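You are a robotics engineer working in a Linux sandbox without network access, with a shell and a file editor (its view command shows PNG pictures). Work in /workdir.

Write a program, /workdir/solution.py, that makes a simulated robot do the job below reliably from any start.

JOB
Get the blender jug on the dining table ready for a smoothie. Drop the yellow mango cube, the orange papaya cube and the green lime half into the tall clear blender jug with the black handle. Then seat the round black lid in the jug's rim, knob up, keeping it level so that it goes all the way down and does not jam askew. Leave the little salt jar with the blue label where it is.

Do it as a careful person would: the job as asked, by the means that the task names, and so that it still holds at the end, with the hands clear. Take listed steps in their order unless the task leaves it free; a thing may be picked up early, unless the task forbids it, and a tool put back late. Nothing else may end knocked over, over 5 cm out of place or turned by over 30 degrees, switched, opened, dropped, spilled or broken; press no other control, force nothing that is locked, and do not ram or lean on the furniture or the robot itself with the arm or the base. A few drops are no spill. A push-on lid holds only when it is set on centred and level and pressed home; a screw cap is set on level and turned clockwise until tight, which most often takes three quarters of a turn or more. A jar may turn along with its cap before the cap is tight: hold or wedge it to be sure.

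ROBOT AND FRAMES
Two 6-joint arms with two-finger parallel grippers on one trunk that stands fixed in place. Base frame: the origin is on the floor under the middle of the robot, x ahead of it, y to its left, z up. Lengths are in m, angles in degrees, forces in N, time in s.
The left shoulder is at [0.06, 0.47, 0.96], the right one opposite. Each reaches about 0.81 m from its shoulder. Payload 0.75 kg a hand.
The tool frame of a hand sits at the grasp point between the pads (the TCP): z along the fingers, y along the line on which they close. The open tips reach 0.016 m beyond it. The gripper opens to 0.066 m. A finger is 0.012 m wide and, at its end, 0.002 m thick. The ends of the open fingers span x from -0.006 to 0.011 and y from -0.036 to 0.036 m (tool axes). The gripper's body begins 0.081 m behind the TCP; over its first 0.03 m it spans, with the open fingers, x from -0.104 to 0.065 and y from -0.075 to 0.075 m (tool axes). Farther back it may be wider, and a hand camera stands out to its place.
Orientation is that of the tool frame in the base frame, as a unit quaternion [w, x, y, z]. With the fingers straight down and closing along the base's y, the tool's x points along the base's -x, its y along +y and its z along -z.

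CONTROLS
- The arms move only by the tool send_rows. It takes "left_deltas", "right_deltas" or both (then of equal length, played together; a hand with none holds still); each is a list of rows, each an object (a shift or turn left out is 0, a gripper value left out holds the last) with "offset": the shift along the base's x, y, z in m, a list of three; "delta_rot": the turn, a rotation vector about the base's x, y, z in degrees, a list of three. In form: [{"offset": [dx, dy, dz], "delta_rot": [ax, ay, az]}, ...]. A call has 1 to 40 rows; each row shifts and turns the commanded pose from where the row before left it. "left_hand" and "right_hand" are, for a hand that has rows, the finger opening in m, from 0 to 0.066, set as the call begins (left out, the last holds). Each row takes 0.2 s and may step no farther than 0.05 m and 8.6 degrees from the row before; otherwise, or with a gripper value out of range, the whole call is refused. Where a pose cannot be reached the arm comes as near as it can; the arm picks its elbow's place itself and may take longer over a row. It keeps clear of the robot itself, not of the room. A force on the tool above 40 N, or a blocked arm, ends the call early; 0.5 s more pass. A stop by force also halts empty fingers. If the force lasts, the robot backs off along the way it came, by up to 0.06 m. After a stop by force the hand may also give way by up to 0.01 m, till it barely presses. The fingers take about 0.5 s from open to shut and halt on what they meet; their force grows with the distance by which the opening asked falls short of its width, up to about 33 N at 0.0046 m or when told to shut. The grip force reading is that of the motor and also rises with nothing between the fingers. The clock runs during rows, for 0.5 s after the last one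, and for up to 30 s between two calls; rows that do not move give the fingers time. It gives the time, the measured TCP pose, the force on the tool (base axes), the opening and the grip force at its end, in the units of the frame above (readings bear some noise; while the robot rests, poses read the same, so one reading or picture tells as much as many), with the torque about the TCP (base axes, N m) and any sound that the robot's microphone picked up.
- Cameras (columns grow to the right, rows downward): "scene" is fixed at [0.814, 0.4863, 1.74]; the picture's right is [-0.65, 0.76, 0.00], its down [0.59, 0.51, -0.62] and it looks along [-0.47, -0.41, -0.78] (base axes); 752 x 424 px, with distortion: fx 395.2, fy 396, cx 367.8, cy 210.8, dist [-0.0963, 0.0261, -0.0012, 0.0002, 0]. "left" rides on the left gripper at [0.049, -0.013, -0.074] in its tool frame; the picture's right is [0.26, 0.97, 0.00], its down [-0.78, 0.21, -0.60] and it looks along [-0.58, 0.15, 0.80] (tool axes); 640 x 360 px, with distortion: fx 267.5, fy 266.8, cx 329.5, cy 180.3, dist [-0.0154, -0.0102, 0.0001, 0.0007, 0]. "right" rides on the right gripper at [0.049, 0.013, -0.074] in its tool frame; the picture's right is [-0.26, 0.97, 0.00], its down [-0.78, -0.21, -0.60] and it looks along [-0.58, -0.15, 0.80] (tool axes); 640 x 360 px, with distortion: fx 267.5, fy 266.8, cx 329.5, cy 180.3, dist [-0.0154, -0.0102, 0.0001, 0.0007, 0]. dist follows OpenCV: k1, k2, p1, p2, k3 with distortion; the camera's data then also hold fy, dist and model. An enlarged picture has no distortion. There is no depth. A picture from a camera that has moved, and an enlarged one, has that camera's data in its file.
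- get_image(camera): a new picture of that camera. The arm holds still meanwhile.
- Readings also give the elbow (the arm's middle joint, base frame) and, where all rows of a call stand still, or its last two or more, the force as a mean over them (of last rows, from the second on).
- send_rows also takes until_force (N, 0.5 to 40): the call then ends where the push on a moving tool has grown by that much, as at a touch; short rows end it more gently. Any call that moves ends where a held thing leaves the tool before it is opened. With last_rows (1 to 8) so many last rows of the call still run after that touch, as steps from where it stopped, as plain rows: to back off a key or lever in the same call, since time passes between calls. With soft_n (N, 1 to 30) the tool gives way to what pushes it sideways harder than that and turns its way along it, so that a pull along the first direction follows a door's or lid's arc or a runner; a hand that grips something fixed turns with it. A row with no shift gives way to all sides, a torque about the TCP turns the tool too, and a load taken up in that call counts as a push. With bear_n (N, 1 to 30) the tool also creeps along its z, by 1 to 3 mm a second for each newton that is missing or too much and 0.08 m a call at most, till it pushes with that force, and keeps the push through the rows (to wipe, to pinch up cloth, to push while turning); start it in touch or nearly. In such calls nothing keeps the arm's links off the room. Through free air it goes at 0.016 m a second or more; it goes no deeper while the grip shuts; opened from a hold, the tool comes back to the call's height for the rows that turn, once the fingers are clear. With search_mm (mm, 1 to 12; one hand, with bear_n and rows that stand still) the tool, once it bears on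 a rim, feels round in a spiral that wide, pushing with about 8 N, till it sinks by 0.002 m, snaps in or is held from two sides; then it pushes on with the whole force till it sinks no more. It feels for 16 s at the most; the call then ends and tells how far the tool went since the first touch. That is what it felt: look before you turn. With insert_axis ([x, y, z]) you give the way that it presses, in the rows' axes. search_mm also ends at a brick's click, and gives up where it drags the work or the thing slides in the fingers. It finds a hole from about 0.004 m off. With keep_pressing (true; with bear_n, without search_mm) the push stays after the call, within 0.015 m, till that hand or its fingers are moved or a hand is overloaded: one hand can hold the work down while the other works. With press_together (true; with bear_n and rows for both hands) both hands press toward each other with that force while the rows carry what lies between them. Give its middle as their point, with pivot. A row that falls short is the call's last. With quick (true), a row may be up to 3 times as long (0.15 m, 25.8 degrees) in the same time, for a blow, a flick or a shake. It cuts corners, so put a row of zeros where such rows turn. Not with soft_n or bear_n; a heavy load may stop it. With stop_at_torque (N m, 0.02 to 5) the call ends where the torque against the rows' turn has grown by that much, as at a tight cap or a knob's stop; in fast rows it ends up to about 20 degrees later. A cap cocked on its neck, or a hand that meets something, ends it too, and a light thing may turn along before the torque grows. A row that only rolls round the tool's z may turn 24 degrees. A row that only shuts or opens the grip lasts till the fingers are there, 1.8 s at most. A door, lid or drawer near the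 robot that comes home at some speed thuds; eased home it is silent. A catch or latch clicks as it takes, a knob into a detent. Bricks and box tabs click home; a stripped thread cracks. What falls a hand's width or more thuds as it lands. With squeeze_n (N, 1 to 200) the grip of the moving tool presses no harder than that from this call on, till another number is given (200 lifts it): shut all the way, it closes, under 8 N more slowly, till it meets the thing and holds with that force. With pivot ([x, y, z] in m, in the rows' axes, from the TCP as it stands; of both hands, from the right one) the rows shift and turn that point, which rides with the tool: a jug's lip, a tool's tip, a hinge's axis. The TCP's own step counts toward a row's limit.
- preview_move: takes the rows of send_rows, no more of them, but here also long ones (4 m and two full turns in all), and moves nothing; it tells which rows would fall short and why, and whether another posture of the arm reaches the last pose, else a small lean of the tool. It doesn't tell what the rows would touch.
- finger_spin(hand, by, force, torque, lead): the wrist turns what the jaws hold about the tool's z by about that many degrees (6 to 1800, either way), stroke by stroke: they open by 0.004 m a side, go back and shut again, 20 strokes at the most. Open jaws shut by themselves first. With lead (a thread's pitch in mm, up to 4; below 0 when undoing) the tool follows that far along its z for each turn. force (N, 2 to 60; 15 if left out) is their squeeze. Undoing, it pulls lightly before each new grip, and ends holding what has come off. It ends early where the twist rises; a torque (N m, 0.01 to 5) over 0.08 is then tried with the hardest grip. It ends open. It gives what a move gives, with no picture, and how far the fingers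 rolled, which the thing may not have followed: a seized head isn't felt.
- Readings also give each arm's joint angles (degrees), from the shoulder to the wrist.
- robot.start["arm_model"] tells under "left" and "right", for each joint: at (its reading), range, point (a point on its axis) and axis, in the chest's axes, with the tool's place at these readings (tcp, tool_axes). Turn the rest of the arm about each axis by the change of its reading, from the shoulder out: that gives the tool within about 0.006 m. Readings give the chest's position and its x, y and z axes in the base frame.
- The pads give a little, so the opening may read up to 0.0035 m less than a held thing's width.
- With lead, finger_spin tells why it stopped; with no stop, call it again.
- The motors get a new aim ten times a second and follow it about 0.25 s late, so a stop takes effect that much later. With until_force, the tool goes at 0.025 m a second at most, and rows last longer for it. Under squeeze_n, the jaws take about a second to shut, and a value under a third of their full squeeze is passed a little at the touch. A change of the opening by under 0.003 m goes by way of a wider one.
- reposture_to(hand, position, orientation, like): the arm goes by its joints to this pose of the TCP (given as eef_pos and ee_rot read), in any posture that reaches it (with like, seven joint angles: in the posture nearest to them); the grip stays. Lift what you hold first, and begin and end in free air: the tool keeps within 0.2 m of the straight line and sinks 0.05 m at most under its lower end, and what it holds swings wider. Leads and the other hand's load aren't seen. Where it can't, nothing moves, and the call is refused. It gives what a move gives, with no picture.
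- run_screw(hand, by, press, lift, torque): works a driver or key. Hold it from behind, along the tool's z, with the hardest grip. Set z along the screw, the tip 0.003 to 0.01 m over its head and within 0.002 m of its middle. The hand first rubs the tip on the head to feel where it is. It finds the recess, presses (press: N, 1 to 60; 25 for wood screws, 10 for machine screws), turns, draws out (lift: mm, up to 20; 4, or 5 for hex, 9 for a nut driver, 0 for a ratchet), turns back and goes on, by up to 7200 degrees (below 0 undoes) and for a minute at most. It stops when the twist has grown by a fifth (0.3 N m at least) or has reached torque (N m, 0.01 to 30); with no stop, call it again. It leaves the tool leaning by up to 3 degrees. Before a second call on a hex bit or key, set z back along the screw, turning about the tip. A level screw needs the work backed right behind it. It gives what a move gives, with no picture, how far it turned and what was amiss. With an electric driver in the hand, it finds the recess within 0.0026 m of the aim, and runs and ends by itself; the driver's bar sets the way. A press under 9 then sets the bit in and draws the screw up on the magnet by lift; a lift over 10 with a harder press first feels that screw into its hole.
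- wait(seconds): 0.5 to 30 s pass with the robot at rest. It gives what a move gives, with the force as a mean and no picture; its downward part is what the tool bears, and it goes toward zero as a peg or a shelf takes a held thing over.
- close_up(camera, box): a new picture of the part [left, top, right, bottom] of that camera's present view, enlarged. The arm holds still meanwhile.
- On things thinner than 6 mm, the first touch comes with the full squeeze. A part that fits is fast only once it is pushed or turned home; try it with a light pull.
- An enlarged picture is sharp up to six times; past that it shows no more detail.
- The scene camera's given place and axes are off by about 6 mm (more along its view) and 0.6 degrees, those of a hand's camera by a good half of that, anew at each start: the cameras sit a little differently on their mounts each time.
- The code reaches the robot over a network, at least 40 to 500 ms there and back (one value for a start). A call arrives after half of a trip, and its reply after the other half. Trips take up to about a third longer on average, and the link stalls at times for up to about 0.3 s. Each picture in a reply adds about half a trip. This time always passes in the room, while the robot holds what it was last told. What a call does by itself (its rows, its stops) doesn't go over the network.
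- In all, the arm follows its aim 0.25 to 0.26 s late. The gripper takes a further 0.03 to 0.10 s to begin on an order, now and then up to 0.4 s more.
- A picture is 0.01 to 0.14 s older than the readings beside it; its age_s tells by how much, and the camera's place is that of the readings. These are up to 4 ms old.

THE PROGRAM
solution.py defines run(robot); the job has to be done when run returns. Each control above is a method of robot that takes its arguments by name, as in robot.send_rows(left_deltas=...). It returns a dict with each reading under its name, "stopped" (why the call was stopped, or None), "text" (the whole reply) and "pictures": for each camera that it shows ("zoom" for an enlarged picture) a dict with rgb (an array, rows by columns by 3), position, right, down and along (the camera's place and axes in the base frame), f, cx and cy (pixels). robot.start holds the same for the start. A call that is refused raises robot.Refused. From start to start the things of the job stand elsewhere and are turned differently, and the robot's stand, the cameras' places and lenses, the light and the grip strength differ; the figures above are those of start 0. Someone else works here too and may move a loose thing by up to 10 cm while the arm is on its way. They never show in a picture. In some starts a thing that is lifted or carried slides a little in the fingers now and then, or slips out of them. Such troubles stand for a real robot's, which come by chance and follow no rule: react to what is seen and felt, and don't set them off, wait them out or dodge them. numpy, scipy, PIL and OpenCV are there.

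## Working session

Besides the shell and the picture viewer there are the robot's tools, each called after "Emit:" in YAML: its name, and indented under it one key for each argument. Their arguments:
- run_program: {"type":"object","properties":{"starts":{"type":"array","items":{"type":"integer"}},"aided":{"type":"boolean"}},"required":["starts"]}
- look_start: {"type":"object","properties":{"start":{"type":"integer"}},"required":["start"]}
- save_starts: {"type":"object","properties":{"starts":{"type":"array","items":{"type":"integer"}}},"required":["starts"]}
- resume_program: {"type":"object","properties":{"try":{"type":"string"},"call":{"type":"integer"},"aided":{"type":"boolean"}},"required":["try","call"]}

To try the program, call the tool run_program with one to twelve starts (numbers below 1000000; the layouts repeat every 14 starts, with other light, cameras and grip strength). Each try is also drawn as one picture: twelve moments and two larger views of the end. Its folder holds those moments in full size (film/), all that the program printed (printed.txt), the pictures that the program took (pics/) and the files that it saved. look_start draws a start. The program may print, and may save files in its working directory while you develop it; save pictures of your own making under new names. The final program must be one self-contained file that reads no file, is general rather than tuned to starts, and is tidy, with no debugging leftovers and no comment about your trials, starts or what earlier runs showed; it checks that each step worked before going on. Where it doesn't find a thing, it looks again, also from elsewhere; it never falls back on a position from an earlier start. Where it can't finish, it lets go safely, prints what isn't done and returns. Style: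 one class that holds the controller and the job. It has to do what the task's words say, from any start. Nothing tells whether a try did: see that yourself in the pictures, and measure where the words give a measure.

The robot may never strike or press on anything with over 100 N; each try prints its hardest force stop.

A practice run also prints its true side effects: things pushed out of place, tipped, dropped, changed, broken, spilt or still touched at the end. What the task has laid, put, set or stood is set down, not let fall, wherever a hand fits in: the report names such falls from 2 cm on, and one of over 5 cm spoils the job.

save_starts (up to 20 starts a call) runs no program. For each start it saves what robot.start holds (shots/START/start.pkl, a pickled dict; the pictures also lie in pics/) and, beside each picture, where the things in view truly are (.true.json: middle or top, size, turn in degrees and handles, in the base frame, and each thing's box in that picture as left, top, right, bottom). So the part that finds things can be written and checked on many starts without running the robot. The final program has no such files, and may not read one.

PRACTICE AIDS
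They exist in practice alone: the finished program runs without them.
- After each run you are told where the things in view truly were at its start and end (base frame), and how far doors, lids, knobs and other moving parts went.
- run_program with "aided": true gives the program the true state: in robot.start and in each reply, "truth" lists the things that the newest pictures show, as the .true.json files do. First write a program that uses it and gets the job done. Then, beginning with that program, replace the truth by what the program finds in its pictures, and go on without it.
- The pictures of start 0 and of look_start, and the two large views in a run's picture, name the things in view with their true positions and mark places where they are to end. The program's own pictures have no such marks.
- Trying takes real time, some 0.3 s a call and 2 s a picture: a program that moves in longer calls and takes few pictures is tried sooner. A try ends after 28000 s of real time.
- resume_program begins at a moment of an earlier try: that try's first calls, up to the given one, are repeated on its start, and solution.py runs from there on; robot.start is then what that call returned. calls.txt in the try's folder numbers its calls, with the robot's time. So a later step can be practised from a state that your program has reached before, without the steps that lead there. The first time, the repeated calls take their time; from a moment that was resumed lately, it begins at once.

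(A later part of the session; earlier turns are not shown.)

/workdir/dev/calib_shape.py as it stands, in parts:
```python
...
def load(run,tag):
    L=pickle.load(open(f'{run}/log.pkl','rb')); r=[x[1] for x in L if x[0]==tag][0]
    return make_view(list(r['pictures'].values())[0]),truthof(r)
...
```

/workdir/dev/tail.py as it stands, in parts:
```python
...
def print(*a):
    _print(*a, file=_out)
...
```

```bash
cd /workdir; cat src/a_head.py src/b_shapes.py src/e_arm.py; cat dev/tail.py; cat dev/faults.py; cat dev/ed.py
```

```text
"""Drops mango, papaya and lime into the blender jug and seats its lid.

The scene camera finds the things. Every grasp is then steered by the hand's
own camera, and the lid is steered into the rim by the other hand's camera and
the scene camera, each of which measures the lid against the jug in one picture.
Lengths are in metres and angles in radians.
"""
import collections
import heapq
import itertools

import cv2
import numpy as np
from scipy.spatial.transform import Rotation

DEG = np.pi / 180
UP = np.array([0.0, 0.0, 1.0])
HANDS = ("left", "right")
OTHER = {"left": "right", "right": "left"}
FRUITS = ("mango", "papaya", "lime")
HUES = {"mango": (27, 62), "papaya": (4, 27), "lime": (70, 135)}  # degrees, with the table taken as grey
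LEAST_BRIGHTNESS = {"mango": 0.75, "papaya": 0.75, "lime": 0.5, "salt": 0.3}  # as a share of the table's


# ---------------------------------------------------------------- shapes

def lathe(*profile, steps=72):
    """Points of a round part, from (radius, height) pairs."""
    a = np.arange(steps) * 2 * np.pi / steps
    return np.vstack([np.c_[r * np.cos(a), r * np.sin(a), np.full(steps, z)] for r, z in profile])


def rounded_box(size, radius):
    """Points of a box with round edges that stands on the origin."""
    ball = np.array([d for d in itertools.product((-1, 0, 1), repeat=3) if any(d)], float)
    ball *= radius / np.linalg.norm(ball, axis=1)[:, None]
    corners = np.array(list(itertools.product((-1, 1), repeat=3))) * (np.array(size) / 2 - radius)
    return (corners[:, None] + ball).reshape(-1, 3) + UP * size[2] / 2


TABLE = 0.82  # nominal height; every close look measures it anew
WORK_AREA = np.array([[0.21, -0.45], [0.85, 0.58]])  # the part of the table that the arms can serve
JUG_HEIGHT, JUG_RADIUS, FOOT_HEIGHT = 0.205, 0.0692, 0.0326
PLUG_DEPTH, LID_RADIUS, KNOB_MIDDLE, KNOB_WIDTH = 0.012, 0.0731, 0.032, 0.050
JAR_HEIGHT, JAR_RADIUS = 0.085, 0.022
CUBES = [rounded_box(np.roll((0.028, 0.025, 0.022), k), 0.003) for k in range(3)]  # on each of its faces
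DOME = lathe(*[(0.027 * np.cos(a), 0.027 * np.sin(a)) for a in np.arange(0, 90, 10) * DEG], steps=36)
DOMES = [DOME, DOME * (1, 1, -1) + UP * 0.027]  # cut side down and up
JAR_BODY = lathe(*[(0.016, z) for z in (0.015, 0.025, 0.035, 0.045, 0.055)], steps=12)
FOOT = lathe((0.0505, 0.0), (0.0505, FOOT_HEIGHT))
GLASS = lathe((0.0508, FOOT_HEIGHT), (0.061, 0.058), (JUG_RADIUS, JUG_HEIGHT))
RIM = lathe((0.069, JUG_HEIGHT))
HANDLE = np.array([(0.078, 0.177), (0.09, 0.177), (0.103, 0.173), (0.11, 0.16), (0.11, 0.145), (0.11, 0.13),
                   (0.11, 0.115), (0.108, 0.1), (0.098, 0.088), (0.086, 0.082), (0.074, 0.078)])  # radius, height
LID = [lathe((0.0611, 0.0), (0.0611, PLUG_DEPTH)),
       lathe((0.072, PLUG_DEPTH), (LID_RADIUS, 0.0175), (LID_RADIUS, 0.0213), (0.0723, 0.0229), (0.025, 0.027)),
       lathe((0.025, 0.027), (0.025, 0.035), (0.022, 0.038))]

# A finger's outline as its hand's camera sees it, in the tool frame; y counts outward from the pad.
FINGER = np.array([(-0.0164, 0.0041, -0.03), (-0.001, 0.0, 0.015), (0.0085, 0.0, 0.015),
                   (0.0085, 0.002, 0.015), (0.0176, 0.0218, -0.03)])


# ---------------------------------------------------------------- arms

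SHOULDERS = {"left": np.array([0.06, 0.47, 0.96]), "right": np.array([0.06, -0.47, 0.96])}
UPPER_ARM, FOREARM, HAND = np.array([0.06, 0.0, 0.3]), 0.3, 0.1997
REACH = 0.596  # shoulder to wrist, short of the stretched arm
EASY_ELBOW = 48 * DEG  # any straighter and the joints' friction reads as a large force on the tool
JOINT_LIMITS = np.array([[-110, -100, 15, -70, -100, -160], [110, 66, 172, 70, 121, 160]]) * DEG
LEVERS = np.array([0.55, 0.5, 0.35, 0.25, 0.25, 0.25])  # travel of the hand for each radian of a joint
# Reading less command of each joint after it has turned forward and backward; refined with every move.
LAG = np.array([[-0.15, -0.6, -0.1, -0.15, -0.2, -0.15], [0.15, 1.4, 0.9, 0.15, 0.2, 0.15]]) * DEG
OPEN, FINGERTIP = 0.066, 0.016
PADS = np.array([0.003, 0.0, 0.008])  # the middle between the fingertips, in the tool frame
# Balls (x, y, z, radius) in the tool frame that cover the fingers, their rail, the cameras and the motor.
HAND_BALLS = np.array(
    [(x, side * y, z, r) for side in (1, -1) for x, y, z, r in (
        (0.003, 0.035, 0.009, 0.008), (0.002, 0.04, -0.01, 0.014), (0.0, 0.047, -0.035, 0.022),
        (0.0, 0.05, -0.065, 0.026), (0.0, 0.052, -0.097, 0.027), (0.048, 0.01, -0.086, 0.019))]
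    + [(0.02, 0.0, -0.105, 0.032), (-0.03, 0.0, -0.11, 0.036), (-0.072, 0.0, -0.11, 0.04),
       (0.0, 0.0, -0.145, 0.042), (0.0, 0.0, -0.19, 0.042)])


def tool_axes(azimuth, tilt):
    """Fingers tilted from straight down toward an azimuth, closing on a level line."""
    return Rotation.from_euler("ZY", [azimuth, np.pi - tilt]).as_matrix()


def bearing(hand, point):
    return np.arctan2(point[1] - SHOULDERS[hand][1], point[0] - SHOULDERS[hand][0])


def level_direction(azimuth):
    return np.array([np.cos(azimuth), np.sin(azimuth), 0.0])


def arm_frames(hand, joints):
    """Elbows, wrists, grasp points and tool axes for rows of joint angles."""
    joints = np.atleast_2d(joints)
    elbow = SHOULDERS[hand] + Rotation.from_euler("ZY", joints[:, :2]).apply(UPPER_ARM)
    forearm = Rotation.from_euler("ZY", np.c_[joints[:, 0], joints[:, 1] + joints[:, 2]])
    wrist = elbow + forearm.apply(UP * FOREARM)
    axes = (forearm * Rotation.from_euler("ZYZ", joints[:, 3:])).as_matrix()
    return elbow, wrist, wrist + HAND * axes[:, :, 2], axes


def tool_pose(hand, joints):
    return [frames[0] for frames in arm_frames(hand, joints)[2:]]


def joint_angles(hand, position, axes, twist):
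    """The joint angles for a tool pose, with the forearm's twist given."""
    wrist = position - HAND * axes[:, 2] - SHOULDERS[hand]
    upper, crook = np.linalg.norm(UPPER_ARM), np.arctan2(UPPER_ARM[0], UPPER_ARM[2])
    bend = np.arccos(np.clip((wrist @ wrist - upper ** 2 - FOREARM ** 2) / (2 * upper * FOREARM), -1, 1))
    lean = np.arctan2(np.hypot(*wrist[:2]), wrist[2]) - np.arctan2(np.sin(bend), upper / FOREARM + np.cos(bend))
    base = np.arctan2(wrist[1], wrist[0])
    rest = Rotation.from_euler("ZYZ", [base, lean + bend, twist]).as_matrix().T @ axes
    pitch = np.arctan2(rest[0, 2], rest[2, 2])
    rest = turn([0, -pitch, 0]) @ rest
    return np.array([base, lean - crook, bend + crook, twist, pitch, np.arctan2(rest[1, 0], rest[0, 0])])


def reaching(hand, position, axes):
    """Joint angles that reach a pose within the limits and without twisting a straight wrist, or None."""
    if np.linalg.norm(position - HAND * axes[:, 2] - SHOULDERS[hand]) > REACH:
        return None
    joints = joint_angles(hand, position, axes, 0.0)
    ahead, aside, _ = Rotation.from_euler("ZY", [joints[0], joints[1] + joints[2]]).inv().apply(axes[:, 2])
    if abs(aside) > 0.002:
        if abs(ahead) < 0.2:
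            return None
        joints = joint_angles(hand, position, axes, np.arctan(aside / ahead))
    return joints if np.all((joints > JOINT_LIMITS[0]) & (joints < JOINT_LIMITS[1])) else None


def reaching_upright(hand, position, least_tilt=0.0, easy_tilt=70 * DEG):
    """Joint angles that reach a place with the fingers tilted outward no more than need be, or None.

    Up to the easy tilt, the fingers rather tilt more than the arm stretches.
    """
    for tilt in np.arange(least_tilt, 88 * DEG, 2 * DEG):
        joints = reaching(hand, position, tool_axes(bearing(hand, position), tilt))
        if joints is not None and (joints[2] > EASY_ELBOW or tilt > easy_tilt):
            return joints
    return None


def strain(joints):
    """How far an arm is stretched, from 0 with an easy elbow to 1 at its reach, for rows of joint angles."""
    return ((EASY_ELBOW - np.atleast_2d(joints)[:, 2]).clip(0) / (16 * DEG)) ** 2


def arm_balls(hand, joints, load):
    """Middles and radii of the balls that cover an arm and its load, for rows of joint angles."""
    elbow, wrist, position, axes = arm_frames(hand, joints)
    balls = np.vstack([HAND_BALLS, load])
    shares = np.linspace(0, 1, 7)[:-1, None]
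    middles = [position[:, None] + balls[:, :3] @ axes.transpose(0, 2, 1),
               elbow[:, None] + shares * (wrist - elbow)[:, None],
               SHOULDERS[hand] + shares * (elbow - SHOULDERS[hand])[:, None]]
    return np.concatenate(middles, axis=1), np.r_[balls[:, 3], np.full(12, 0.042)]


def travel(change):
    """How far the hand goes, roughly, for changes of the joint angles."""
    return np.max(np.abs(change) * LEVERS, axis=-1)


def rows_between(hand, start, end):
    """Rows for send_rows that take the commanded pose from one set of joint angles to another."""
    for count in itertools.count(1):
        _, _, positions, axes = arm_frames(hand, np.linspace(start, end, count + 1))
        shifts = np.diff(positions, axis=0)
        turns = Rotation.from_matrix(axes[1:] @ axes[:-1].transpose(0, 2, 1)).as_rotvec(degrees=True)
        if np.linalg.norm(shifts, axis=1).max() < 0.048 and np.linalg.norm(turns, axis=1).max() < 8.4:
            return [{"offset": shift, "delta_rot": angles} for shift, angles in zip(shifts.tolist(), turns.tolist())]


# ======================= development tracing (not part of the final program)
import pickle as _pk, time as _time
np.set_printoptions(linewidth=220, suppress=True, precision=4)
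_print, _out = print, None
def print(*a):
    _print(*a, file=_out)
class _Rec:
    def __init__(s, robot):
        s.r, s.start, s.Refused, s.log, s.T, s.n, s.np = robot, robot.start, robot.Refused, [], {}, 0, 0
        s.keep('start', {}, robot.start)
    def keep(s, name, kw, r):
        q = dict(r)
        if q.get('pictures'):
            q['pictures'] = {c: dict(p, rgb=None) for c, p in q['pictures'].items()}
            s.np += 1
        s.log.append((name, kw, q))
        for t in r.get('truth') or []: s.T[t['name'].split()[-1] if 'blender' in t['name'] else t['name'].split()[0]] = t
    def __getattr__(s, name):
        def call(**kw):
            old = dict(s.T); r = getattr(s.r, name)(**kw); s.n += 1; s.keep(name, kw, r)
            if r.get('stopped'): print(f'   !! call {s.n} STOPPED', r['stopped'][:150])
            if r.get('heard'):
                text = ''
                if 'jug' in old:
                    j = old['jug']; ax = np.array(j['centre'][:2]) - .0253 * level_direction(j['yaw'] * DEG)[:2]
                    for k in FRUITS:
                        if k in old and old[k]['centre'][2] > 1.0:
                            text = f"DROP {k} z {old[k]['centre'][2]} r {1e3*np.linalg.norm(old[k]['centre'][:2]-ax):.0f} tilt {old[k]['tilt']} jug moved {_mm(np.subtract(s.T['jug']['centre'], j['centre']))}"
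                print(f'   .. call {s.n} heard', r['heard'], text)
            return r
        return call
def _true(job, name):
    t = job.robot.T.get(name)
    if t is None: return None
    c = np.array(t['centre'], float)
    if name == 'jug': c -= 0.0253 * level_direction(t['yaw'] * DEG)
    c[2] = t['foot_top_z'][0] if name != 'lid' else c[2] - .0195
    return c
def _mm(v): return '(' + ' '.join(f'{1e3*x:.1f}' for x in v) + ')'
def _dg(v): return '(' + ' '.join(f'{x/DEG:.1f}' for x in v) + ')'
def _wrap(name, fmt):
    f = getattr(SmoothieJob, name)
    def g(self, *a, **k):
        n0 = self.robot.n; r = f(self, *a, **k); text = fmt(self, r, n0, *a, **k)
        if text: print(f'[{self.robot.n:3d} t{self.state["time"]:5.1f}] {name} {text}')
        return r
    setattr(SmoothieJob, name, g)
def _err(j, n, p):
    t = _true(j, n); return _mm(p[:3] - t) if t is not None else _mm(p[:3])
_last = [None]
def _bf(*a, _f=best_fit, **k):
    r = _f(*a, **k); _last.append(r); return r
best_fit = _bf
def _mv(j, r, n0, h, goal, tol=.006, *a, **k):
    if goal is None: return f'{h[0]} NO GOAL'
    e = j.pose(h)[0] - tool_pose(h, goal)[0]
    if not r or j.robot.n - n0 > 3 or np.linalg.norm(e) > tol: return f'{h[0]} ok={r} calls {j.robot.n-n0} at {_mm(j.pose(h)[0])} err {_mm(e)}'
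_wrap('move', _mv)
_wrap('survey', lambda j, r, n0, *a: (' '.join(f'{n}{_err(j,n,p)}' for n, p in j.things.items()) + f' shift {_mm(j.scene_shift)} h{len(j.handle)}' if a else '') + (f' LOST {j.lost}' if j.lost else ''))
_wrap('find', lambda j, r, n0, n, *a, **k: f'{n} -> {r} calls {j.robot.n-n0} in_jug {j.in_jug}' if not r or j.robot.n - n0 > 2 else '')
def _lc(j, r, n0, h, n, sp):
    if r is None: return f'{h[0]} {n} NOT SEEN {_last[-1].share:.2f} {_last[-1].found}'
    p, R = j.pose(h); old = j.things[n]; j.things[n] = r; m = (j.grasp_point(n, R) - p) @ R; j.things[n] = old
    return f'{h[0]} {n} tilt {np.arccos(min(1,-R[2,2]))/DEG:.0f} in tool {_mm(m)} vs true {_err(j,n,r)} lean/yaw {_dg(r[3:])} share {max(f.share for f in _last[-(1 if n=="lid" else 2 if n=="lime" else 3):]):.2f}'
_wrap('look_closely', _lc)
_wrap('grip', lambda j, r, n0, h, n: f'{n} -> {r} width {j.state[h+"_gripper_width"]}')
_wrap('release', lambda j, r, n0, h: f'{h[0]} at {_mm(j.pose(h)[0])} tilt {np.arccos(-j.pose(h)[1][2,2])/DEG:.0f} jug est {_err(j,"jug",j.things["jug"])} shift {_mm(j.scene_shift)}')
_wrap('rim_from_fruit', lambda j, r, n0, h: f'correction {_mm(r - j.things["jug"][:3] - JUG_HEIGHT * UP)} tool-rim {_mm(j.pose(h)[0] - r)}' + (f' TRUE {_mm(j.robot.T[j.held[h]]["centre"] - _true(j, "jug") - JUG_HEIGHT * UP)}' if j.robot.T else ''))
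_wrap('put_down', lambda j, r, n0, *a: f'-> {r}')
_wrap('take', lambda j, r, n0, h, n, t: '' if r else f'{n} FAILED')
_wrap('post_watcher', lambda j, r, n0, h: ' '.join(f'{c} {_err(j,"jug",p)} {_dg(p[3:5])}' for c, p in j.jug_seen_by.items()) + ' ' + ' '.join(f'{f.share:.2f}/{f.found}' for f in _last[-2:]))
_parts = []
def _mi(j, r, n0, c, *a):
    _parts.append(f'{c[0]} ' + ('None' if r is None else f'{_mm(r[0][:3])}{_dg(r[0][3:])}') + ' ' + ' '.join(f'{f.share:.2f}/{f.found}' for f in _last[-2:]))
_wrap('measure_in', _mi)
def _ml(j, r, n0, *a):
    t = f' TRUE {_mm(_true(j,"lid")-_true(j,"jug")-SEAT)} tilt {j.robot.T["lid"]["tilt"]}' if 'lid' in j.robot.T else ''
    s = ('None' if r is None else f'{_mm(r[:3])}{_dg(r[3:])}') + t + ' | ' + ' | '.join(_parts); _parts.clear(); return s
_wrap('measure_lid', _ml)
_wrap('line_up_lid', lambda j, r, n0, h: '' if r else 'FAILED')
_wrap('press_lid_home', lambda j, r, n0, h: f'-> {r}')
def run(robot):
    global _out
    _out = open('trace.txt', 'w'); rec = _Rec(robot)
    try:
        job = SmoothieJob(rec); job.run(); print('pictures', rec.np, 'calls', rec.n, 'time', job.state['time'])
    finally:
        _pk.dump(rec.log, open('log.pkl', 'wb'))
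        _out.close()
        for line in open('trace.txt'):
            if any(w in line for w in ('!!', 'FAILED', 'NOT SEEN', 'NO GOAL', 'put_down', 'None', 'Not ', 'The lid', 'pictures', '-> False', 'ok=False', 'refused')) or 'DROP' in line and '(0.0 0.0 0.0)' not in line: _print(line.rstrip()[:130])

# ---- injected faults (practice only)
_done = set()
def _once(k):
    if k in _done: return False
    _done.add(k); return True
def _slip(j, h):
    j.set_fingers(h, OPEN); j.shift(h, 0.06 * UP); j.set_fingers(h, 0.0); j.wait(2.0); print('!! INJECTED slip')
_lu = SmoothieJob.line_up_lid
def _lu2(j, h):
    r = _lu(j, h)
    if 'A' in FAULTS and _once('lid'):
        j.shift(h, np.array([0.004, 0.010, -0.003]) * np.random.default_rng().choice([-1, 1], 3) ** np.array([1, 1, 2])); _slip(j, h); return False
    return r
SmoothieJob.line_up_lid = _lu2
_dj = SmoothieJob.drop_in_jug
def _dj2(j, h):
    n = j.held[h]
    if 'C' in FAULTS and n != 'papaya' and _once(n):
        j.move(h, reaching_upright(h, j.pose(h)[0] + 0.1 * UP, 20 * DEG)); _slip(j, h)
    if 'B' in FAULTS and n == 'papaya' and _once('jug'):
        j.things['jug'][:2] += (0.03, -0.065); j.handle = np.arange(0, 360, 20) * DEG; print('!! INJECTED jug error')
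    return _dj(j, h)
SmoothieJob.drop_in_jug = _dj2
def edit(f,*pairs):
    f='/workdir/'+f; s=open(f).read()
    for a,b in pairs:
        assert s.count(a)==1,(s.count(a),a)
        s=s.replace(a,b)
    open(f,'w').write(s)
```

```bash
cd /workdir; cat src/c_vision.py src/d_find.py; ls runs; df -h /workdir
```

```text
# ---------------------------------------------------------------- pictures

# A pose fitted to a picture, with the share and the number of its edge points that were found there.
Fit = collections.namedtuple("Fit", "pose covariance share found score", defaults=(None, 0.0, 0, 0.0))


def unit(v):
    return v / np.linalg.norm(v, axis=-1, keepdims=True)


def turn(rotation_vector):
    return Rotation.from_rotvec(rotation_vector).as_matrix()


def place(pose, points):
    """Points of a shape in the base frame. A pose is a position, a lean about x and y, and a yaw."""
    return points @ (turn([pose[3], pose[4], 0]) @ turn(UP * pose[5])).T + pose[:3]


def upright(position, yaw=0.0):
    return np.array([*position, 0.0, 0.0, yaw])


def make_view(picture):
    """A picture with its camera. 'hidden' marks the pixels that the robot itself covers."""
    u, _, v = np.linalg.svd(np.array([picture["right"], picture["down"], picture["along"]], float).T)
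    rgb = np.asarray(picture["rgb"], np.float32)
    return {"rgb": rgb, "origin": np.array(picture["position"], float), "axes": u @ v,
            "f": np.array([picture["f"], picture.get("fy", picture["f"])], float),
            "centre": np.array([picture["cx"], picture["cy"]], float),
            "dist": np.array(picture.get("dist", np.zeros(5)), float),
            "log": np.log(cv2.GaussianBlur(rgb, (0, 0), 0.8) + 20),
            "hidden": np.zeros(rgb.shape[:2], np.uint8)}


def depth(view, points):
    return (points - view["origin"]) @ view["axes"][:, 2]


def project(view, points):
    p = (points - view["origin"]) @ view["axes"]
    x, y = np.moveaxis(p[..., :2] / np.maximum(p[..., 2:], 1e-3), -1, 0)
    k1, k2, p1, p2, k3 = view["dist"]
    r2 = np.minimum(x * x + y * y, 2.5)
    radial = 1 + r2 * (k1 + r2 * (k2 + r2 * k3))
    xy = np.clip(x * y, -1.5, 1.5)
    bent = np.stack([x * radial + 2 * p1 * xy + p2 * (r2 + 2 * np.minimum(x * x, r2)),
                     y * radial + 2 * p2 * xy + p1 * (r2 + 2 * np.minimum(y * y, r2))], -1)
    return bent * view["f"] + view["centre"]


def sight_line(view, pixel):
    normalised = ((np.array(pixel, float) - view["centre"]) / view["f"]).reshape(1, 1, 2)
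    return unit(view["axes"] @ [*cv2.undistortPoints(normalised, np.eye(3), view["dist"]).ravel(), 1.0])


def on_level(view, pixel, height):
    """Where a pixel's line of sight meets a level plane, or None."""
    line = sight_line(view, pixel)
    return view["origin"] + line * (height - view["origin"][2]) / line[2] if line[2] < -0.05 else None


def pixel_size(view, point):
    return max(depth(view, point), 0.03) / view["f"][0]


def sample(image, pixels):
    """Interpolated values at an array of rows by columns of pixel places."""
    return cv2.remap(image, np.clip(pixels, -1e4, 1e4).astype(np.float32), None, cv2.INTER_LINEAR,
                     borderMode=cv2.BORDER_REPLICATE)


def visible(view, pixels, border=2):
    height, width = view["hidden"].shape
    u, v = np.moveaxis(np.rint(np.clip(pixels, -1e4, 1e4)).astype(int), -1, 0)
    inside = (u >= border) & (u < width - border) & (v >= border) & (v < height - border)
    return inside & (view["hidden"][np.clip(v, 0, height - 1), np.clip(u, 0, width - 1)] == 0)


def paint(view, mask, points, grow=0):
    """Fills the convex outline of the points into the mask."""
    points = points[depth(view, points) > 0.005]
    if len(points) >= 3:
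        hull = cv2.convexHull(np.clip(project(view, points), -5000, 5000).astype(np.int32))
        cv2.fillConvexPoly(mask, hull, 1)
        if grow:
            cv2.polylines(mask, [hull], True, 1, 2 * int(grow) + 1)
    return mask


def outline(view, parts, pose, count):
    """Points of a shape that lie on its outline in the view, and the outward directions in the picture."""
    hulls = []
    for part in parts:
        part = part[depth(view, place(pose, part)) > 0.005]
        if len(part) >= 3:
            seen = (place(pose, part) - view["origin"]) @ view["axes"]
            ring = part[cv2.convexHull((1e3 * seen[:, :2] / seen[:, 2:]).astype(np.float32), returnPoints=False)[:, 0]]
            hulls.append((ring, project(view, place(pose, ring))))
    points, normals = [np.zeros((0, 3))], [np.zeros((0, 2))]
    for i, (ring, pixels) in enumerate(hulls):
        sides = np.roll(pixels, -1, 0) - pixels
        lengths = np.clip(np.linalg.norm(sides, axis=1), 1e-6, view["rgb"].shape[0])
        at = np.interp((np.arange(count) + 0.5) / count * lengths.sum(), np.r_[0, np.cumsum(lengths)],
                       np.arange(len(ring) + 1))
        side = at.astype(int)
        on_ring = ring[side] + (np.roll(ring, -1, 0) - ring)[side] * (at - side)[:, None]
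        free = np.ones(count, bool)
        for _, other in hulls[:i] + hulls[i + 1:]:
            other = other.astype(np.float32)
            free &= [cv2.pointPolygonTest(other, tuple(p), False) < 0 for p in project(view, place(pose, on_ring))]
        points.append(on_ring[free])
        normals.append(unit(sides[side][free] @ [[0, -1], [1, 0]] + 1e-9))
    return np.vstack(points), np.vstack(normals)


def edge_strength(view, kind, pixels, normals, reach):
    """How well each place along each normal shows an edge of that kind, from 0 to about 1."""
    steps = np.arange(-reach - 1, reach + 2)
    along = normals @ [[0, 1], [-1, 0]]
    spots = pixels[:, None] + steps[:, None] * normals[:, None]
    spread = (-4, -2, 0, 2, 4) if kind == "faint" else (-1, 0, 1)
    profile = np.mean([sample(view["log"], spots + k * along[:, None]) for k in spread], axis=0)
    slope = profile[:, 2:] - profile[:, :-2]
    if kind == "black":
        strength = slope.mean(-1) / 0.25
    elif kind == "glossy":  # black, but it may mirror a window
        strength = np.hypot(np.maximum(slope.mean(-1) / 0.25, -slope.mean(-1) / 0.4),
                            np.maximum(slope[..., 0] - slope[..., 2], 0) / 0.1)
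    elif kind == "faint":
        strength = np.hypot(slope.mean(-1) / 0.06, (slope[..., 0] - slope[..., 1]) / 0.025)
    else:
        strength = (slope[..., 2] - slope[..., 1 if kind == "lime" else 0]) / 0.3
    return np.log1p(np.maximum(strength, 0)) * visible(view, spots[:, 1:-1])


def fit_edges(view, edges, pose, prior, sigma, reach):
    """Refines a pose till the shape's edges lie on the picture's.

    edges(pose) lists (kind, points, normals); prior is the pose expected, sigma the spread of each of
    its numbers and reach the farthest that an edge is sought.
    """
    stiffness = np.diag(1 / np.square(sigma))
    for span in np.rint(np.geomspace(max(reach / pixel_size(view, pose[:3]), 4), 3, 5)).astype(int):
        groups = edges(pose)
        points, normals = (np.vstack([g[k] for g in groups]) for k in (1, 2))
        group = np.repeat(np.arange(len(groups)), [len(g[1]) for g in groups])
        pixels = project(view, place(pose, points))
        shown = visible(view, pixels)
        if shown.sum() < 8:
            return Fit(pose)
        strength = np.vstack([edge_strength(view, g[0], pixels[group == i], g[2], span)
                              for i, g in enumerate(groups) if len(g[1])])
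        jacobian = np.stack([((project(view, place(pose + 1e-5 * e, points)) - pixels) * normals).sum(1) / 1e-5
                             for e in np.eye(6)], 1)
        before, middle, after = strength[:, :-2], strength[:, 1:-1], strength[:, 2:]
        peak = (middle >= before) & (middle > after) & (middle > 0.15) & shown[:, None]
        offsets = np.arange(1 - span, span) + (after - before) / np.maximum(2 * (2 * middle - before - after), 1e-6)
        step, rows = np.zeros(6), np.arange(len(points))
        for width in np.geomspace(span * 0.7, max(span * 0.25, 1.0), 4):
            miss = offsets - (jacobian @ step)[:, None]
            best = np.argmax(peak * middle / (1 + (miss / width) ** 2), axis=1)
            weight = peak[rows, best] * np.minimum(middle[rows, best], 1) / (1 + (miss[rows, best] / width) ** 2) ** 2
            weighted = jacobian.T * weight / (2 * width) ** 2
            covariance = np.linalg.inv(weighted @ jacobian + stiffness)
            step = covariance @ (weighted @ np.where(weight > 0, offsets[rows, best], 0) + stiffness @ (prior - pose))
        pose = pose + step
    found = peak[rows, best] & (np.abs(miss[rows, best]) < 1.5) & (middle[rows, best] > 0.3)
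    share = found.sum() / (shown.sum() + 5)
    return Fit(pose, covariance, share, found.sum(), share ** 2 * np.minimum(middle[rows, best], 1.5)[found].sum())


def best_fit(view, edges, guesses, sigma, reach, retries=12):
    """The best fit from several first poses; while it is poorly supported, also from poses around it."""
    fits = [(fit_edges(view, edges, guess, guess, sigma, reach), guess) for guess in guesses]
    if not fits:
        return Fit(None)
    best, prior = max(fits, key=lambda pair: pair[0].score)
    for k, scatter in enumerate(np.random.default_rng(0).normal(size=(retries, 6)) * sigma):
        if best.share >= 0.8:
            break
        start = prior + 0.7 * scatter if k % 2 else best.pose + 0.35 * scatter
        best = max(best, fit_edges(view, edges, start, prior, sigma, reach), key=lambda fit: fit.score)
    return best


def lid_edges(view, with_knob=False):
    def edges(pose):
        groups = [("glossy", *outline(view, LID, pose, 120))]
        return groups + [("faint", *outline(view, LID[2:], pose, 40))] if with_knob else groups
    return edges


def jug_edges(view):
    return lambda pose: [("black", *outline(view, [FOOT], pose, 60)), ("faint", *outline(view, [GLASS], pose, 120)),
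                         ("faint", *outline(view, [RIM], pose, 60))]


def fruit_edges(view, name, shape):
    return lambda pose: [(name, *outline(view, [shape], pose, 60))]


def finger_outline(side, opening):
    return (FINGER + (0, opening / 2, 0)) * (1, side, 1)


def finger_edges(view, opening):
    """The fingers' edges, for a view whose camera is given in the tool frame."""
    groups = []
    for side in (1, -1):
        corners = finger_outline(side, opening)
        for k, count in ((0, 14), (1, 5), (3, 14)):
            edge = corners[k + 1] - corners[k]
            points = corners[k] + np.linspace(0.12, 0.88, count)[:, None] * edge
            along = project(view, points + 0.01 * edge) - project(view, points)
            groups.append(("black", points, unit(along @ [[0, -1], [1, 0]]) * side))
    return lambda pose: groups


# ---------------------------------------------------------------- finding things

def in_work_area(points):
    return np.all((points[..., :2] > WORK_AREA[0]) & (points[..., :2] < WORK_AREA[1]), axis=-1)


def relative_colours(view):
    """The picture divided by the table's colour in it, or None where too little of the table shows."""
    height, width = view["hidden"].shape
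    pixels = np.stack(np.meshgrid(np.arange(4, width, 8), np.arange(4, height, 8)), -1).reshape(-1, 2)
    lines = np.c_[(pixels - view["centre"]) / view["f"], np.ones(len(pixels))] @ view["axes"].T
    hits = view["origin"] + lines * (TABLE - view["origin"][2]) / np.minimum(lines[:, 2:], -1e-3)
    pixels = pixels[in_work_area(hits) & visible(view, pixels)]
    if len(pixels) < 40:
        return None
    colours = view["rgb"][pixels[:, 1], pixels[:, 0]]
    low, high = np.percentile(colours.sum(1), [40, 85])
    table = np.median(colours[(colours.sum(1) >= low) & (colours.sum(1) <= high)], axis=0) + 1
    return (cv2.GaussianBlur(view["rgb"], (0, 0), 0.7) / table).astype(np.float32)


def true_area(view, pixel_count, point):
    """The area, square to the line of sight, of a patch of pixels that shows something at a point."""
    return pixel_count * pixel_size(view, point) ** 2 * depth(view, point) / np.linalg.norm(point - view["origin"])


def is_salt_cap(view, relative, pixel, pixel_count, brightness):
    """Whether a yellow patch is the salt jar's cap, which is duller than the mango and has blue and white under it."""
    top = on_level(view, pixel, TABLE + JAR_HEIGHT)
    if top is None:
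        return False
    pixels = project(view, JAR_BODY + [*top[:2], TABLE])
    red, _, blue = sample(relative, pixels[None])[0].T
    shown = visible(view, pixels)
    label = shown & ((blue > 1.5 * red) & (blue > 0.5) | (blue > red) & (blue > 1.45))
    may_be_as_large = true_area(view, pixel_count, top) > 6e-4 or not visible(view, pixel, border=10)
    bluish = np.where(shown, (blue > 1.15 * red) & (blue > 0.45), may_be_as_large)
    return label.mean() > 0.15 or (bluish.mean() > 0.12 and brightness < 1.33)


def colour_patches(view, least_saturation=0.5):
    """The names and middles of the coloured things in the work area, the largest first."""
    relative = relative_colours(view)
    if relative is None:
        return []
    hue, saturation, value = cv2.split(cv2.cvtColor(relative, cv2.COLOR_RGB2HSV))
    patches = []
    for colour, (low, high) in HUES.items():
        vivid = (saturation > least_saturation) & (value > 0.33)
        if colour == "lime":  # its cut side is pale
            vivid |= (saturation > 0.17) & (value > 1.25)
        mask = (vivid & (hue > low) & (hue <= high)).astype(np.uint8)
        count, labels, stats, middles = cv2.connectedComponentsWithStats(
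            cv2.morphologyEx(mask, cv2.MORPH_OPEN, np.ones((3, 3))))
        for k in range(1, count):
            spot, pixel_count = on_level(view, middles[k], TABLE + 0.011), stats[k, cv2.CC_STAT_AREA]
            area = 0.0 if spot is None else true_area(view, pixel_count, spot)
            if not 1.5e-4 < area < 4e-3 or np.mean(saturation[labels == k] > least_saturation) < 0.05:
                continue
            name, brightness = colour, np.percentile(value[labels == k], 85)
            if colour == "mango" and is_salt_cap(view, relative, middles[k], pixel_count, brightness):
                name, spot = "salt", on_level(view, middles[k], TABLE + JAR_HEIGHT - 0.006)
            if in_work_area(spot) and brightness > LEAST_BRIGHTNESS[name]:
                patches.append((area, name, spot))
    return [patch[1:] for patch in sorted(patches, key=lambda patch: -patch[0])]


def held_fruit(view, name, near):
    """Where a picture shows a fruit that is held near a point, or None. The fingers may cut it into pieces."""
    relative, (low, high) = relative_colours(view), HUES[name]
    if relative is None:
        return None
    hue, saturation, value = cv2.split(cv2.cvtColor(relative, cv2.COLOR_RGB2HSV))
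    pixels = np.argwhere((hue > low) & (hue <= high) & (saturation > 0.6) & (value > 0.45))[:, ::-1]
    pixels = pixels[np.linalg.norm(pixels - project(view, near), axis=1) * pixel_size(view, near) < 0.055]
    if true_area(view, len(pixels), near) < 6e-5:
        return None
    middle, radius = cv2.minEnclosingCircle(pixels.astype(np.float32))
    return on_level(view, middle, near[2]) if 0.009 < radius * pixel_size(view, near) < 0.034 else None


def standing(point, yaw=0.0):
    """The pose of a thing that stands on the table under a point."""
    return upright([*point[:2], TABLE], yaw)


def is_in_jug(view, point, jug):
    """Whether the line of sight through a point passes the bottom of the jug's inside."""
    line = point - view["origin"]
    inside = view["origin"] + line * (jug[2] + FOOT_HEIGHT + 0.015 - view["origin"][2]) / line[2]
    return np.linalg.norm(inside[:2] - jug[:2]) < 0.058


def dark_places(view, parts, area, count):
    """The places on the table, within the area, where a shape best covers something black."""
    grey = view["log"].mean(-1)
    shifts = np.array([(x, y, 0.0) for x in range(-6, 6) for y in range(-6, 6)]) * 0.01
    scores, spots = [], []
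    for middle in itertools.product(*[np.arange(low + 0.06, high + 0.06, 0.12) for low, high in np.transpose(area)]):
        pose = upright([*middle, TABLE])
        if depth(view, pose[:3]) > 0.05:
            points, normals = outline(view, parts, pose, 40)
            pixels = project(view, place(pose, points) + shifts[:, None])
            across = normals * 0.008 / pixel_size(view, pose[:3])
            contrast = np.clip((sample(grey, pixels + across) - sample(grey, pixels - across)) / 0.4, -0.5, 1)
            scores.extend((contrast * visible(view, pixels)).mean(1))
            spots.extend(pose[:3] + shifts)
    best = []
    for k in np.argsort(scores)[::-1]:
        if len(best) == count or scores[k] < 0.1:
            break
        if all(np.linalg.norm(spots[k] - other) > 0.025 for other in best):
            best.append(spots[k])
    return best


def handle_directions(view, pose):
    """The directions from the jug's axis in which the picture shows, or may hide, the black handle."""
    yaws = np.arange(0, 360, 6) * DEG
    points = np.stack([np.outer(np.cos(yaws), HANDLE[:, 0]), np.outer(np.sin(yaws), HANDLE[:, 0]),
                       np.tile(HANDLE[:, 1], (len(yaws), 1))], -1)
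    pixels = project(view, place(pose, points))
    across = unit(np.gradient(pixels, axis=1) + 1e-9) @ [[0, 1], [-1, 0]] / pixel_size(view, pose[:3])
    grey = view["log"].mean(-1)
    middle = np.min([sample(grey, pixels + k * across) for k in (-0.003, 0, 0.003)], axis=0)
    ridge = np.minimum(sample(grey, pixels + 0.016 * across), sample(grey, pixels - 0.016 * across)) - middle
    score = np.where(visible(view, pixels), np.clip(ridge / 0.3, 0, 1), 0.5).mean(1)
    return yaws[score > score.max() - 0.15] if score.max() > 0.4 else yaws
002_start0
003_start7
004_start7
008_start1
008_start10
008_start13
008_start24
008_start27
008_start3
008_start35
008_start42
008_start43
008_start48
008_start6
008_start60
009_start0
010_start0
010_start7
011_start1
011_start10
011_start12
011_start13
011_start5
011_start9
012_start13
013_start13
014_start13
015_start13
016_start10
016_start11
016_start13
016_start2
016_start3
016_start4
016_start5
016_start6
016_start8
017_start19
017_start2
017_start24
017_start27
017_start33
017_start48
017_start53
017_start55
017_start6
017_start63
017_start76
017_start77
018_start100
018_start101
018_start102
018_start103
018_start104
018_start105
018_start106
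018_start107
018_start108
018_start109
018_start110
018_start111
020_start112
020_start113
020_start114
020_start115
020_start116
020_start117
020_start118
020_start119
020_start120
020_start121
020_start122
020_start123
021_start2
021_start27
021_start5
021_start7
022_start13
022_start27
022_start6
023_start27
Filesystem      Size  Used Avail Use% Mounted on
/dev/vda        252G  2.4G   79G   3% /
```

```bash
cd /workdir; ls runs/022_start27 runs/023_start27; sed -n 30,75p runs/022_start27/trace.txt | cut -c1-200; python3 - <<'E'
import pickle, numpy as np
L=pickle.load(open('runs/022_start27/log.pkl','rb'))
for i in range(121,131):
    n,kw,r=L[i]
    if 'left_joint angles' in r:
        print(i,n,[ (k,len(v)) for k,v in kw.items() if 'deltas' in k], r.get('stopped'), r['left_joint angles'], r['right_joint angles'])
print(L[127][2]['text'][:900])
E
```

```text
runs/022_start27:
calls.txt
film
film.png
log.pkl
pics
printed.txt
solution.py
trace.txt

runs/023_start27:
calls.txt
film
film.png
printed.txt
solution.py
[ 78 t120.7] grip lime -> True width 0.0494
[ 82 t129.7] rim_from_fruit correction (0.0 0.0 -0.0) tool-rim (0.1 1.4 75.4) TRUE (-3.3 -12.9 84.0)
[ 84 t132.6] rim_from_fruit correction (0.0 0.0 -0.0) tool-rim (0.1 0.1 24.8) TRUE (-4.3 -15.9 32.0)
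   .. call 85 heard thud DROP lime z 1.057 r 17 tilt 47 jug moved (1.0 0.0 0.0)
[ 85 t135.1] release l at (595.6 69.1 1051.1) tilt 46 jug est (-1.4 -16.5 0.0) shift (-13.5 -22.6 -4.6)
[ 92 t146.9] look_closely r lid tilt 25 in tool (-8.1 19.8 122.9) vs true (-5.5 3.8 0.9) lean/yaw (3.4 2.2 -0.0) share 0.90
[ 94 t149.8] look_closely r lid tilt 25 in tool (0.4 -3.8 39.0) vs true (-3.2 -1.2 1.3) lean/yaw (3.5 4.7 -0.0) share 0.84
[ 96 t152.7] look_closely r lid tilt 25 in tool (-0.5 -2.1 0.5) vs true (-0.7 -2.8 1.3) lean/yaw (3.4 4.1 0.0) share 0.84
[ 98 t156.4] grip lid -> True width 0.05
[102 t166.9] release r at (388.4 101.2 869.4) tilt 26 jug est (-3.2 -1.2 0.0) shift (-15.0 -7.9 -4.6)
[103 t168.8] put_down -> True
[108 t179.8] look_closely l lid tilt 48 in tool (5.4 5.9 122.3) vs true (-5.9 2.0 -15.7) lean/yaw (4.8 -1.5 0.0) share 0.84
[113 t190.5] move l ok=True calls 5 at (361.8 137.9 870.9) err (1.6 3.2 -4.0)
[114 t190.5] look_closely l lid tilt 49 in tool (-8.6 -7.6 39.7) vs true (-6.0 -3.4 -13.3) lean/yaw (4.2 -1.0 -0.0) share 0.81
[119 t196.5] move l ok=True calls 5 at (363.7 127.7 879.3) err (3.4 -1.7 2.0)
[120 t196.5] look_closely l lid tilt 49 in tool (3.9 -1.1 37.7) vs true (-5.8 -2.4 -12.6) lean/yaw (4.4 -1.1 0.0) share 0.85
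[124 t201.6] look_closely l lid tilt 48 in tool (-1.3 -0.1 0.3) vs true (-4.6 -2.7 -10.8) lean/yaw (4.7 -0.8 -0.0) share 0.79
[126 t211.1] grip lid -> True width 0.0513
[131 t227.2] move l ok=True calls 5 at (423.4 151.9 1127.9) err (-4.3 -53.5 3.3)
[137 t233.5] post_watcher right (-12.6 2.0 1.9) (2.7 3.5) scene (-4.6 -1.6 -0.8) (0.1 0.5) 0.93/101 0.95/105
[144 t253.8] move l ok=True calls 7 at (267.4 196.7 889.6) err (-322.4 108.4 -215.0)
[146 t253.8] measure_lid None TRUE (-318.3 115.1 -169.5) tilt 23 | r None 0.95/105 0.00/0 | s None 0.00/0 0.00/0
[146 t253.8] line_up_lid FAILED
!! INJECTED slip
[153 t265.6] release l at (330.6 192.0 901.3) tilt 50 jug est (-3.0 -1.6 0.0) shift (-15.0 -7.9 -4.6)
[159 t277.0] move l ok=True calls 6 at (403.9 208.6 966.7) err (103.9 -261.4 -193.3)
[161 t277.0] measure_lid (-8.7 -2.6 -12.0)(-0.3 -3.7) TRUE (-311.3 117.1 -193.5) tilt 0 | r (-8.7 -2.6 -12.0)(-0.3 -3.7) 0.51/67 0.68/88 | s None 0.57/52 0.84/26
[170 t293.7] move l ok=True calls 9 at (319.4 96.5 904.7) err (19.4 -373.5 -255.3)
[177 t319.4] move l ok=True calls 5 at (202.2 311.4 1094.6) err (-293.2 163.0 -8.1)
[179 t319.4] look_closely l lid NOT SEEN 0.00 0
[179 t319.4] take lid FAILED
[184 t328.0] move l ok=True calls 5 at (-88.2 261.5 1171.7) err (-388.2 -208.5 11.7)
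[185 t328.0] survey  LOST {'lid'}
[186 t328.0] survey  LOST {'lid'}
   !! call 189 STOPPED stopped in row 4 (left hand): the arm was blocked; the commanded pose is now the measured one
[189 t340.1] move l ok=False calls 3 at (102.7 382.8 1196.8) err (-155.3 110.8 26.8)
   !! call 193 STOPPED stopped in row 5 (left hand): the arm was blocked; the commanded pose is now the measured one
[193 t351.3] move l ok=False calls 1 at (122.0 383.6 1209.3) err (-208.5 -13.9 39.3)
   !! call 197 STOPPED stopped in row 6 (left hand): the arm was blocked; the commanded pose is now the measured one
[197 t358.6] move l ok=False calls 1 at (151.9 396.9 1228.9) err (19.4 197.4 58.9)
[222 t413.2] move l ok=True calls 22 at (444.4 866.9 1319.6) err (108.7 348.3 149.6)
   !! call 227 STOPPED stopped in row 5 (left hand): the force on the tool passed its limit at 40 N (the readings are from after the stop); the commanded pose is now the mea
   !! call 228 STOPPED stopped in row 2 (left hand): the force on the tool passed its limit at 40 N (the readings are from after the stop); the commanded pose is now the mea
   !! call 229 STOPPED stopped in row 3 (left hand): the force on the tool passed its limit at 40 N (the readings are from after the stop); the commanded pose is now the mea
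[229 t422.6] move l ok=False calls 6 at (472.2 856.7 1317.8) err (172.2 386.7 157.8)
[252 t481.1] move l ok=True calls 20 at (658.3 436.2 1030.2) err (301.3 263.2 -139.8)
121 send_rows [('left_deltas', 9)] None [48.5, 18.8, 0.0, 126.4, -3.8, -15.8, 2.6] [-0.2, -21.1, 0.0, 89.5, 0.1, 110.1, 0.1]
122 send_rows [('left_deltas', 2)] None [48.5, 19.3, 0.0, 124.2, 0.8, -12.9, -1.0] [-0.2, -21.1, 0.0, 89.5, 0.1, 110.1, 0.1]
123 send_rows [('left_deltas', 2)] None [48.5, 18.9, 0.0, 123.9, 1.1, -11.0, -0.8] [-0.2, -21.1, 0.0, 89.5, 0.1, 110.1, 0.1]
125 send_rows [('left_deltas', 2)] None [48.4, 18.8, 0.0, 123.8, 1.3, -10.8, -0.1] [-0.2, -21.2, 0.0, 89.5, 0.1, 110.1, 0.1]
126 send_rows [('left_deltas', 8)] None [48.1, 13.4, 0.0, 120.1, 7.0, -0.4, -6.2] [-0.2, -21.2, 0.0, 89.5, 0.1, 110.1, 0.1]
127 send_rows [('left_deltas', 13)] None [48.0, 13.4, 0.0, 120.0, 7.4, -0.3, -6.6] [-0.2, -21.2, 0.0, 89.5, 0.1, 110.1, 0.1]
128 send_rows [('left_deltas', 13)] None [53.4, -43.9, 0.0, 127.4, -30.0, 53.2, 39.9] [-0.2, -21.3, 0.0, 89.5, 0.1, 110.1, 0.1]
129 send_rows [('left_deltas', 13)] None [13.7, -5.0, 0.0, 109.5, 41.5, 30.9, -60.6] [-0.2, -21.3, 0.0, 89.5, 0.1, 110.1, 0.1]
130 send_rows [('left_deltas', 12)] None [44.3, -19.4, 0.0, 111.9, -48.7, 35.6, 68.5] [-0.2, -21.3, 0.0, 89.5, 0.1, 110.1, 0.1]
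time: 212.5
left_eef_pos: [0.3888, 0.1049, 0.8956]
left_ee_rot: [0.362, 0.367, 0.841, -0.164]
left_ft_force: [-2.1, -0.1, -9.7]
left_torque: [-0.19, -0.25, 0.02]
left_gripper_width: 0.0513
left_finger_force: 32.5
left_joint angles: [48.0, 13.4, 0.0, 120.0, 7.4, -0.3, -6.6]
left_elbow: [0.1442, 0.375, 1.2387]
left hand out of reach, approached as far as the arm can: row 1 (row 1: the arm can't take that pose from this posture; short by 0.015 m and 1.0 degrees)
right_eef_pos: [0.2915, -0.4703, 1.1726]
right_ee_rot: [0.015, 0.003, 1.0, 0.001]
right_ft_force: [2.7, 0.6, 0.8]
right_torque: [-0.01, -0.03, 0.08]
right_gripper_width: 0.0658
right_finger_force: 0.1
right_joint angles: [-0.2, -21.2, 0.0, 89.5, 0.1, 110.1, 0.1]
right_elbow: [0.0085, -0.4683, 1.2616]
left joints allow a turn about the tool's z of: [210.0, -320.0]
chest position: [0.0, -0.0001, 0.96]
chest axes: [[1.0, 0.0, 0.0], [0.
```

```bash
cd /workdir; python3 - <<'E'
import pickle, glob, re, collections
C=collections.Counter()
for f in sorted(glob.glob('runs/0*/log.pkl')):
    L=pickle.load(open(f,'rb'))
    for i,(n,kw,r) in enumerate(L):
        if n=='send_rows':
            first=r['text'].split('\n')[0]
            key=re.sub(r'[-\d.]+','#',first)[:200]
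            C[key]+=1
            if 'reach' in first: print(f,i,r.get('stopped'),first[:300])
for k,v in C.most_common(20): print(v,k)
E
```

```text
Traceback (most recent call last):
  File "<stdin>", line 5, in <module>
ValueError: not enough values to unpack (expected 3, got 2)
```

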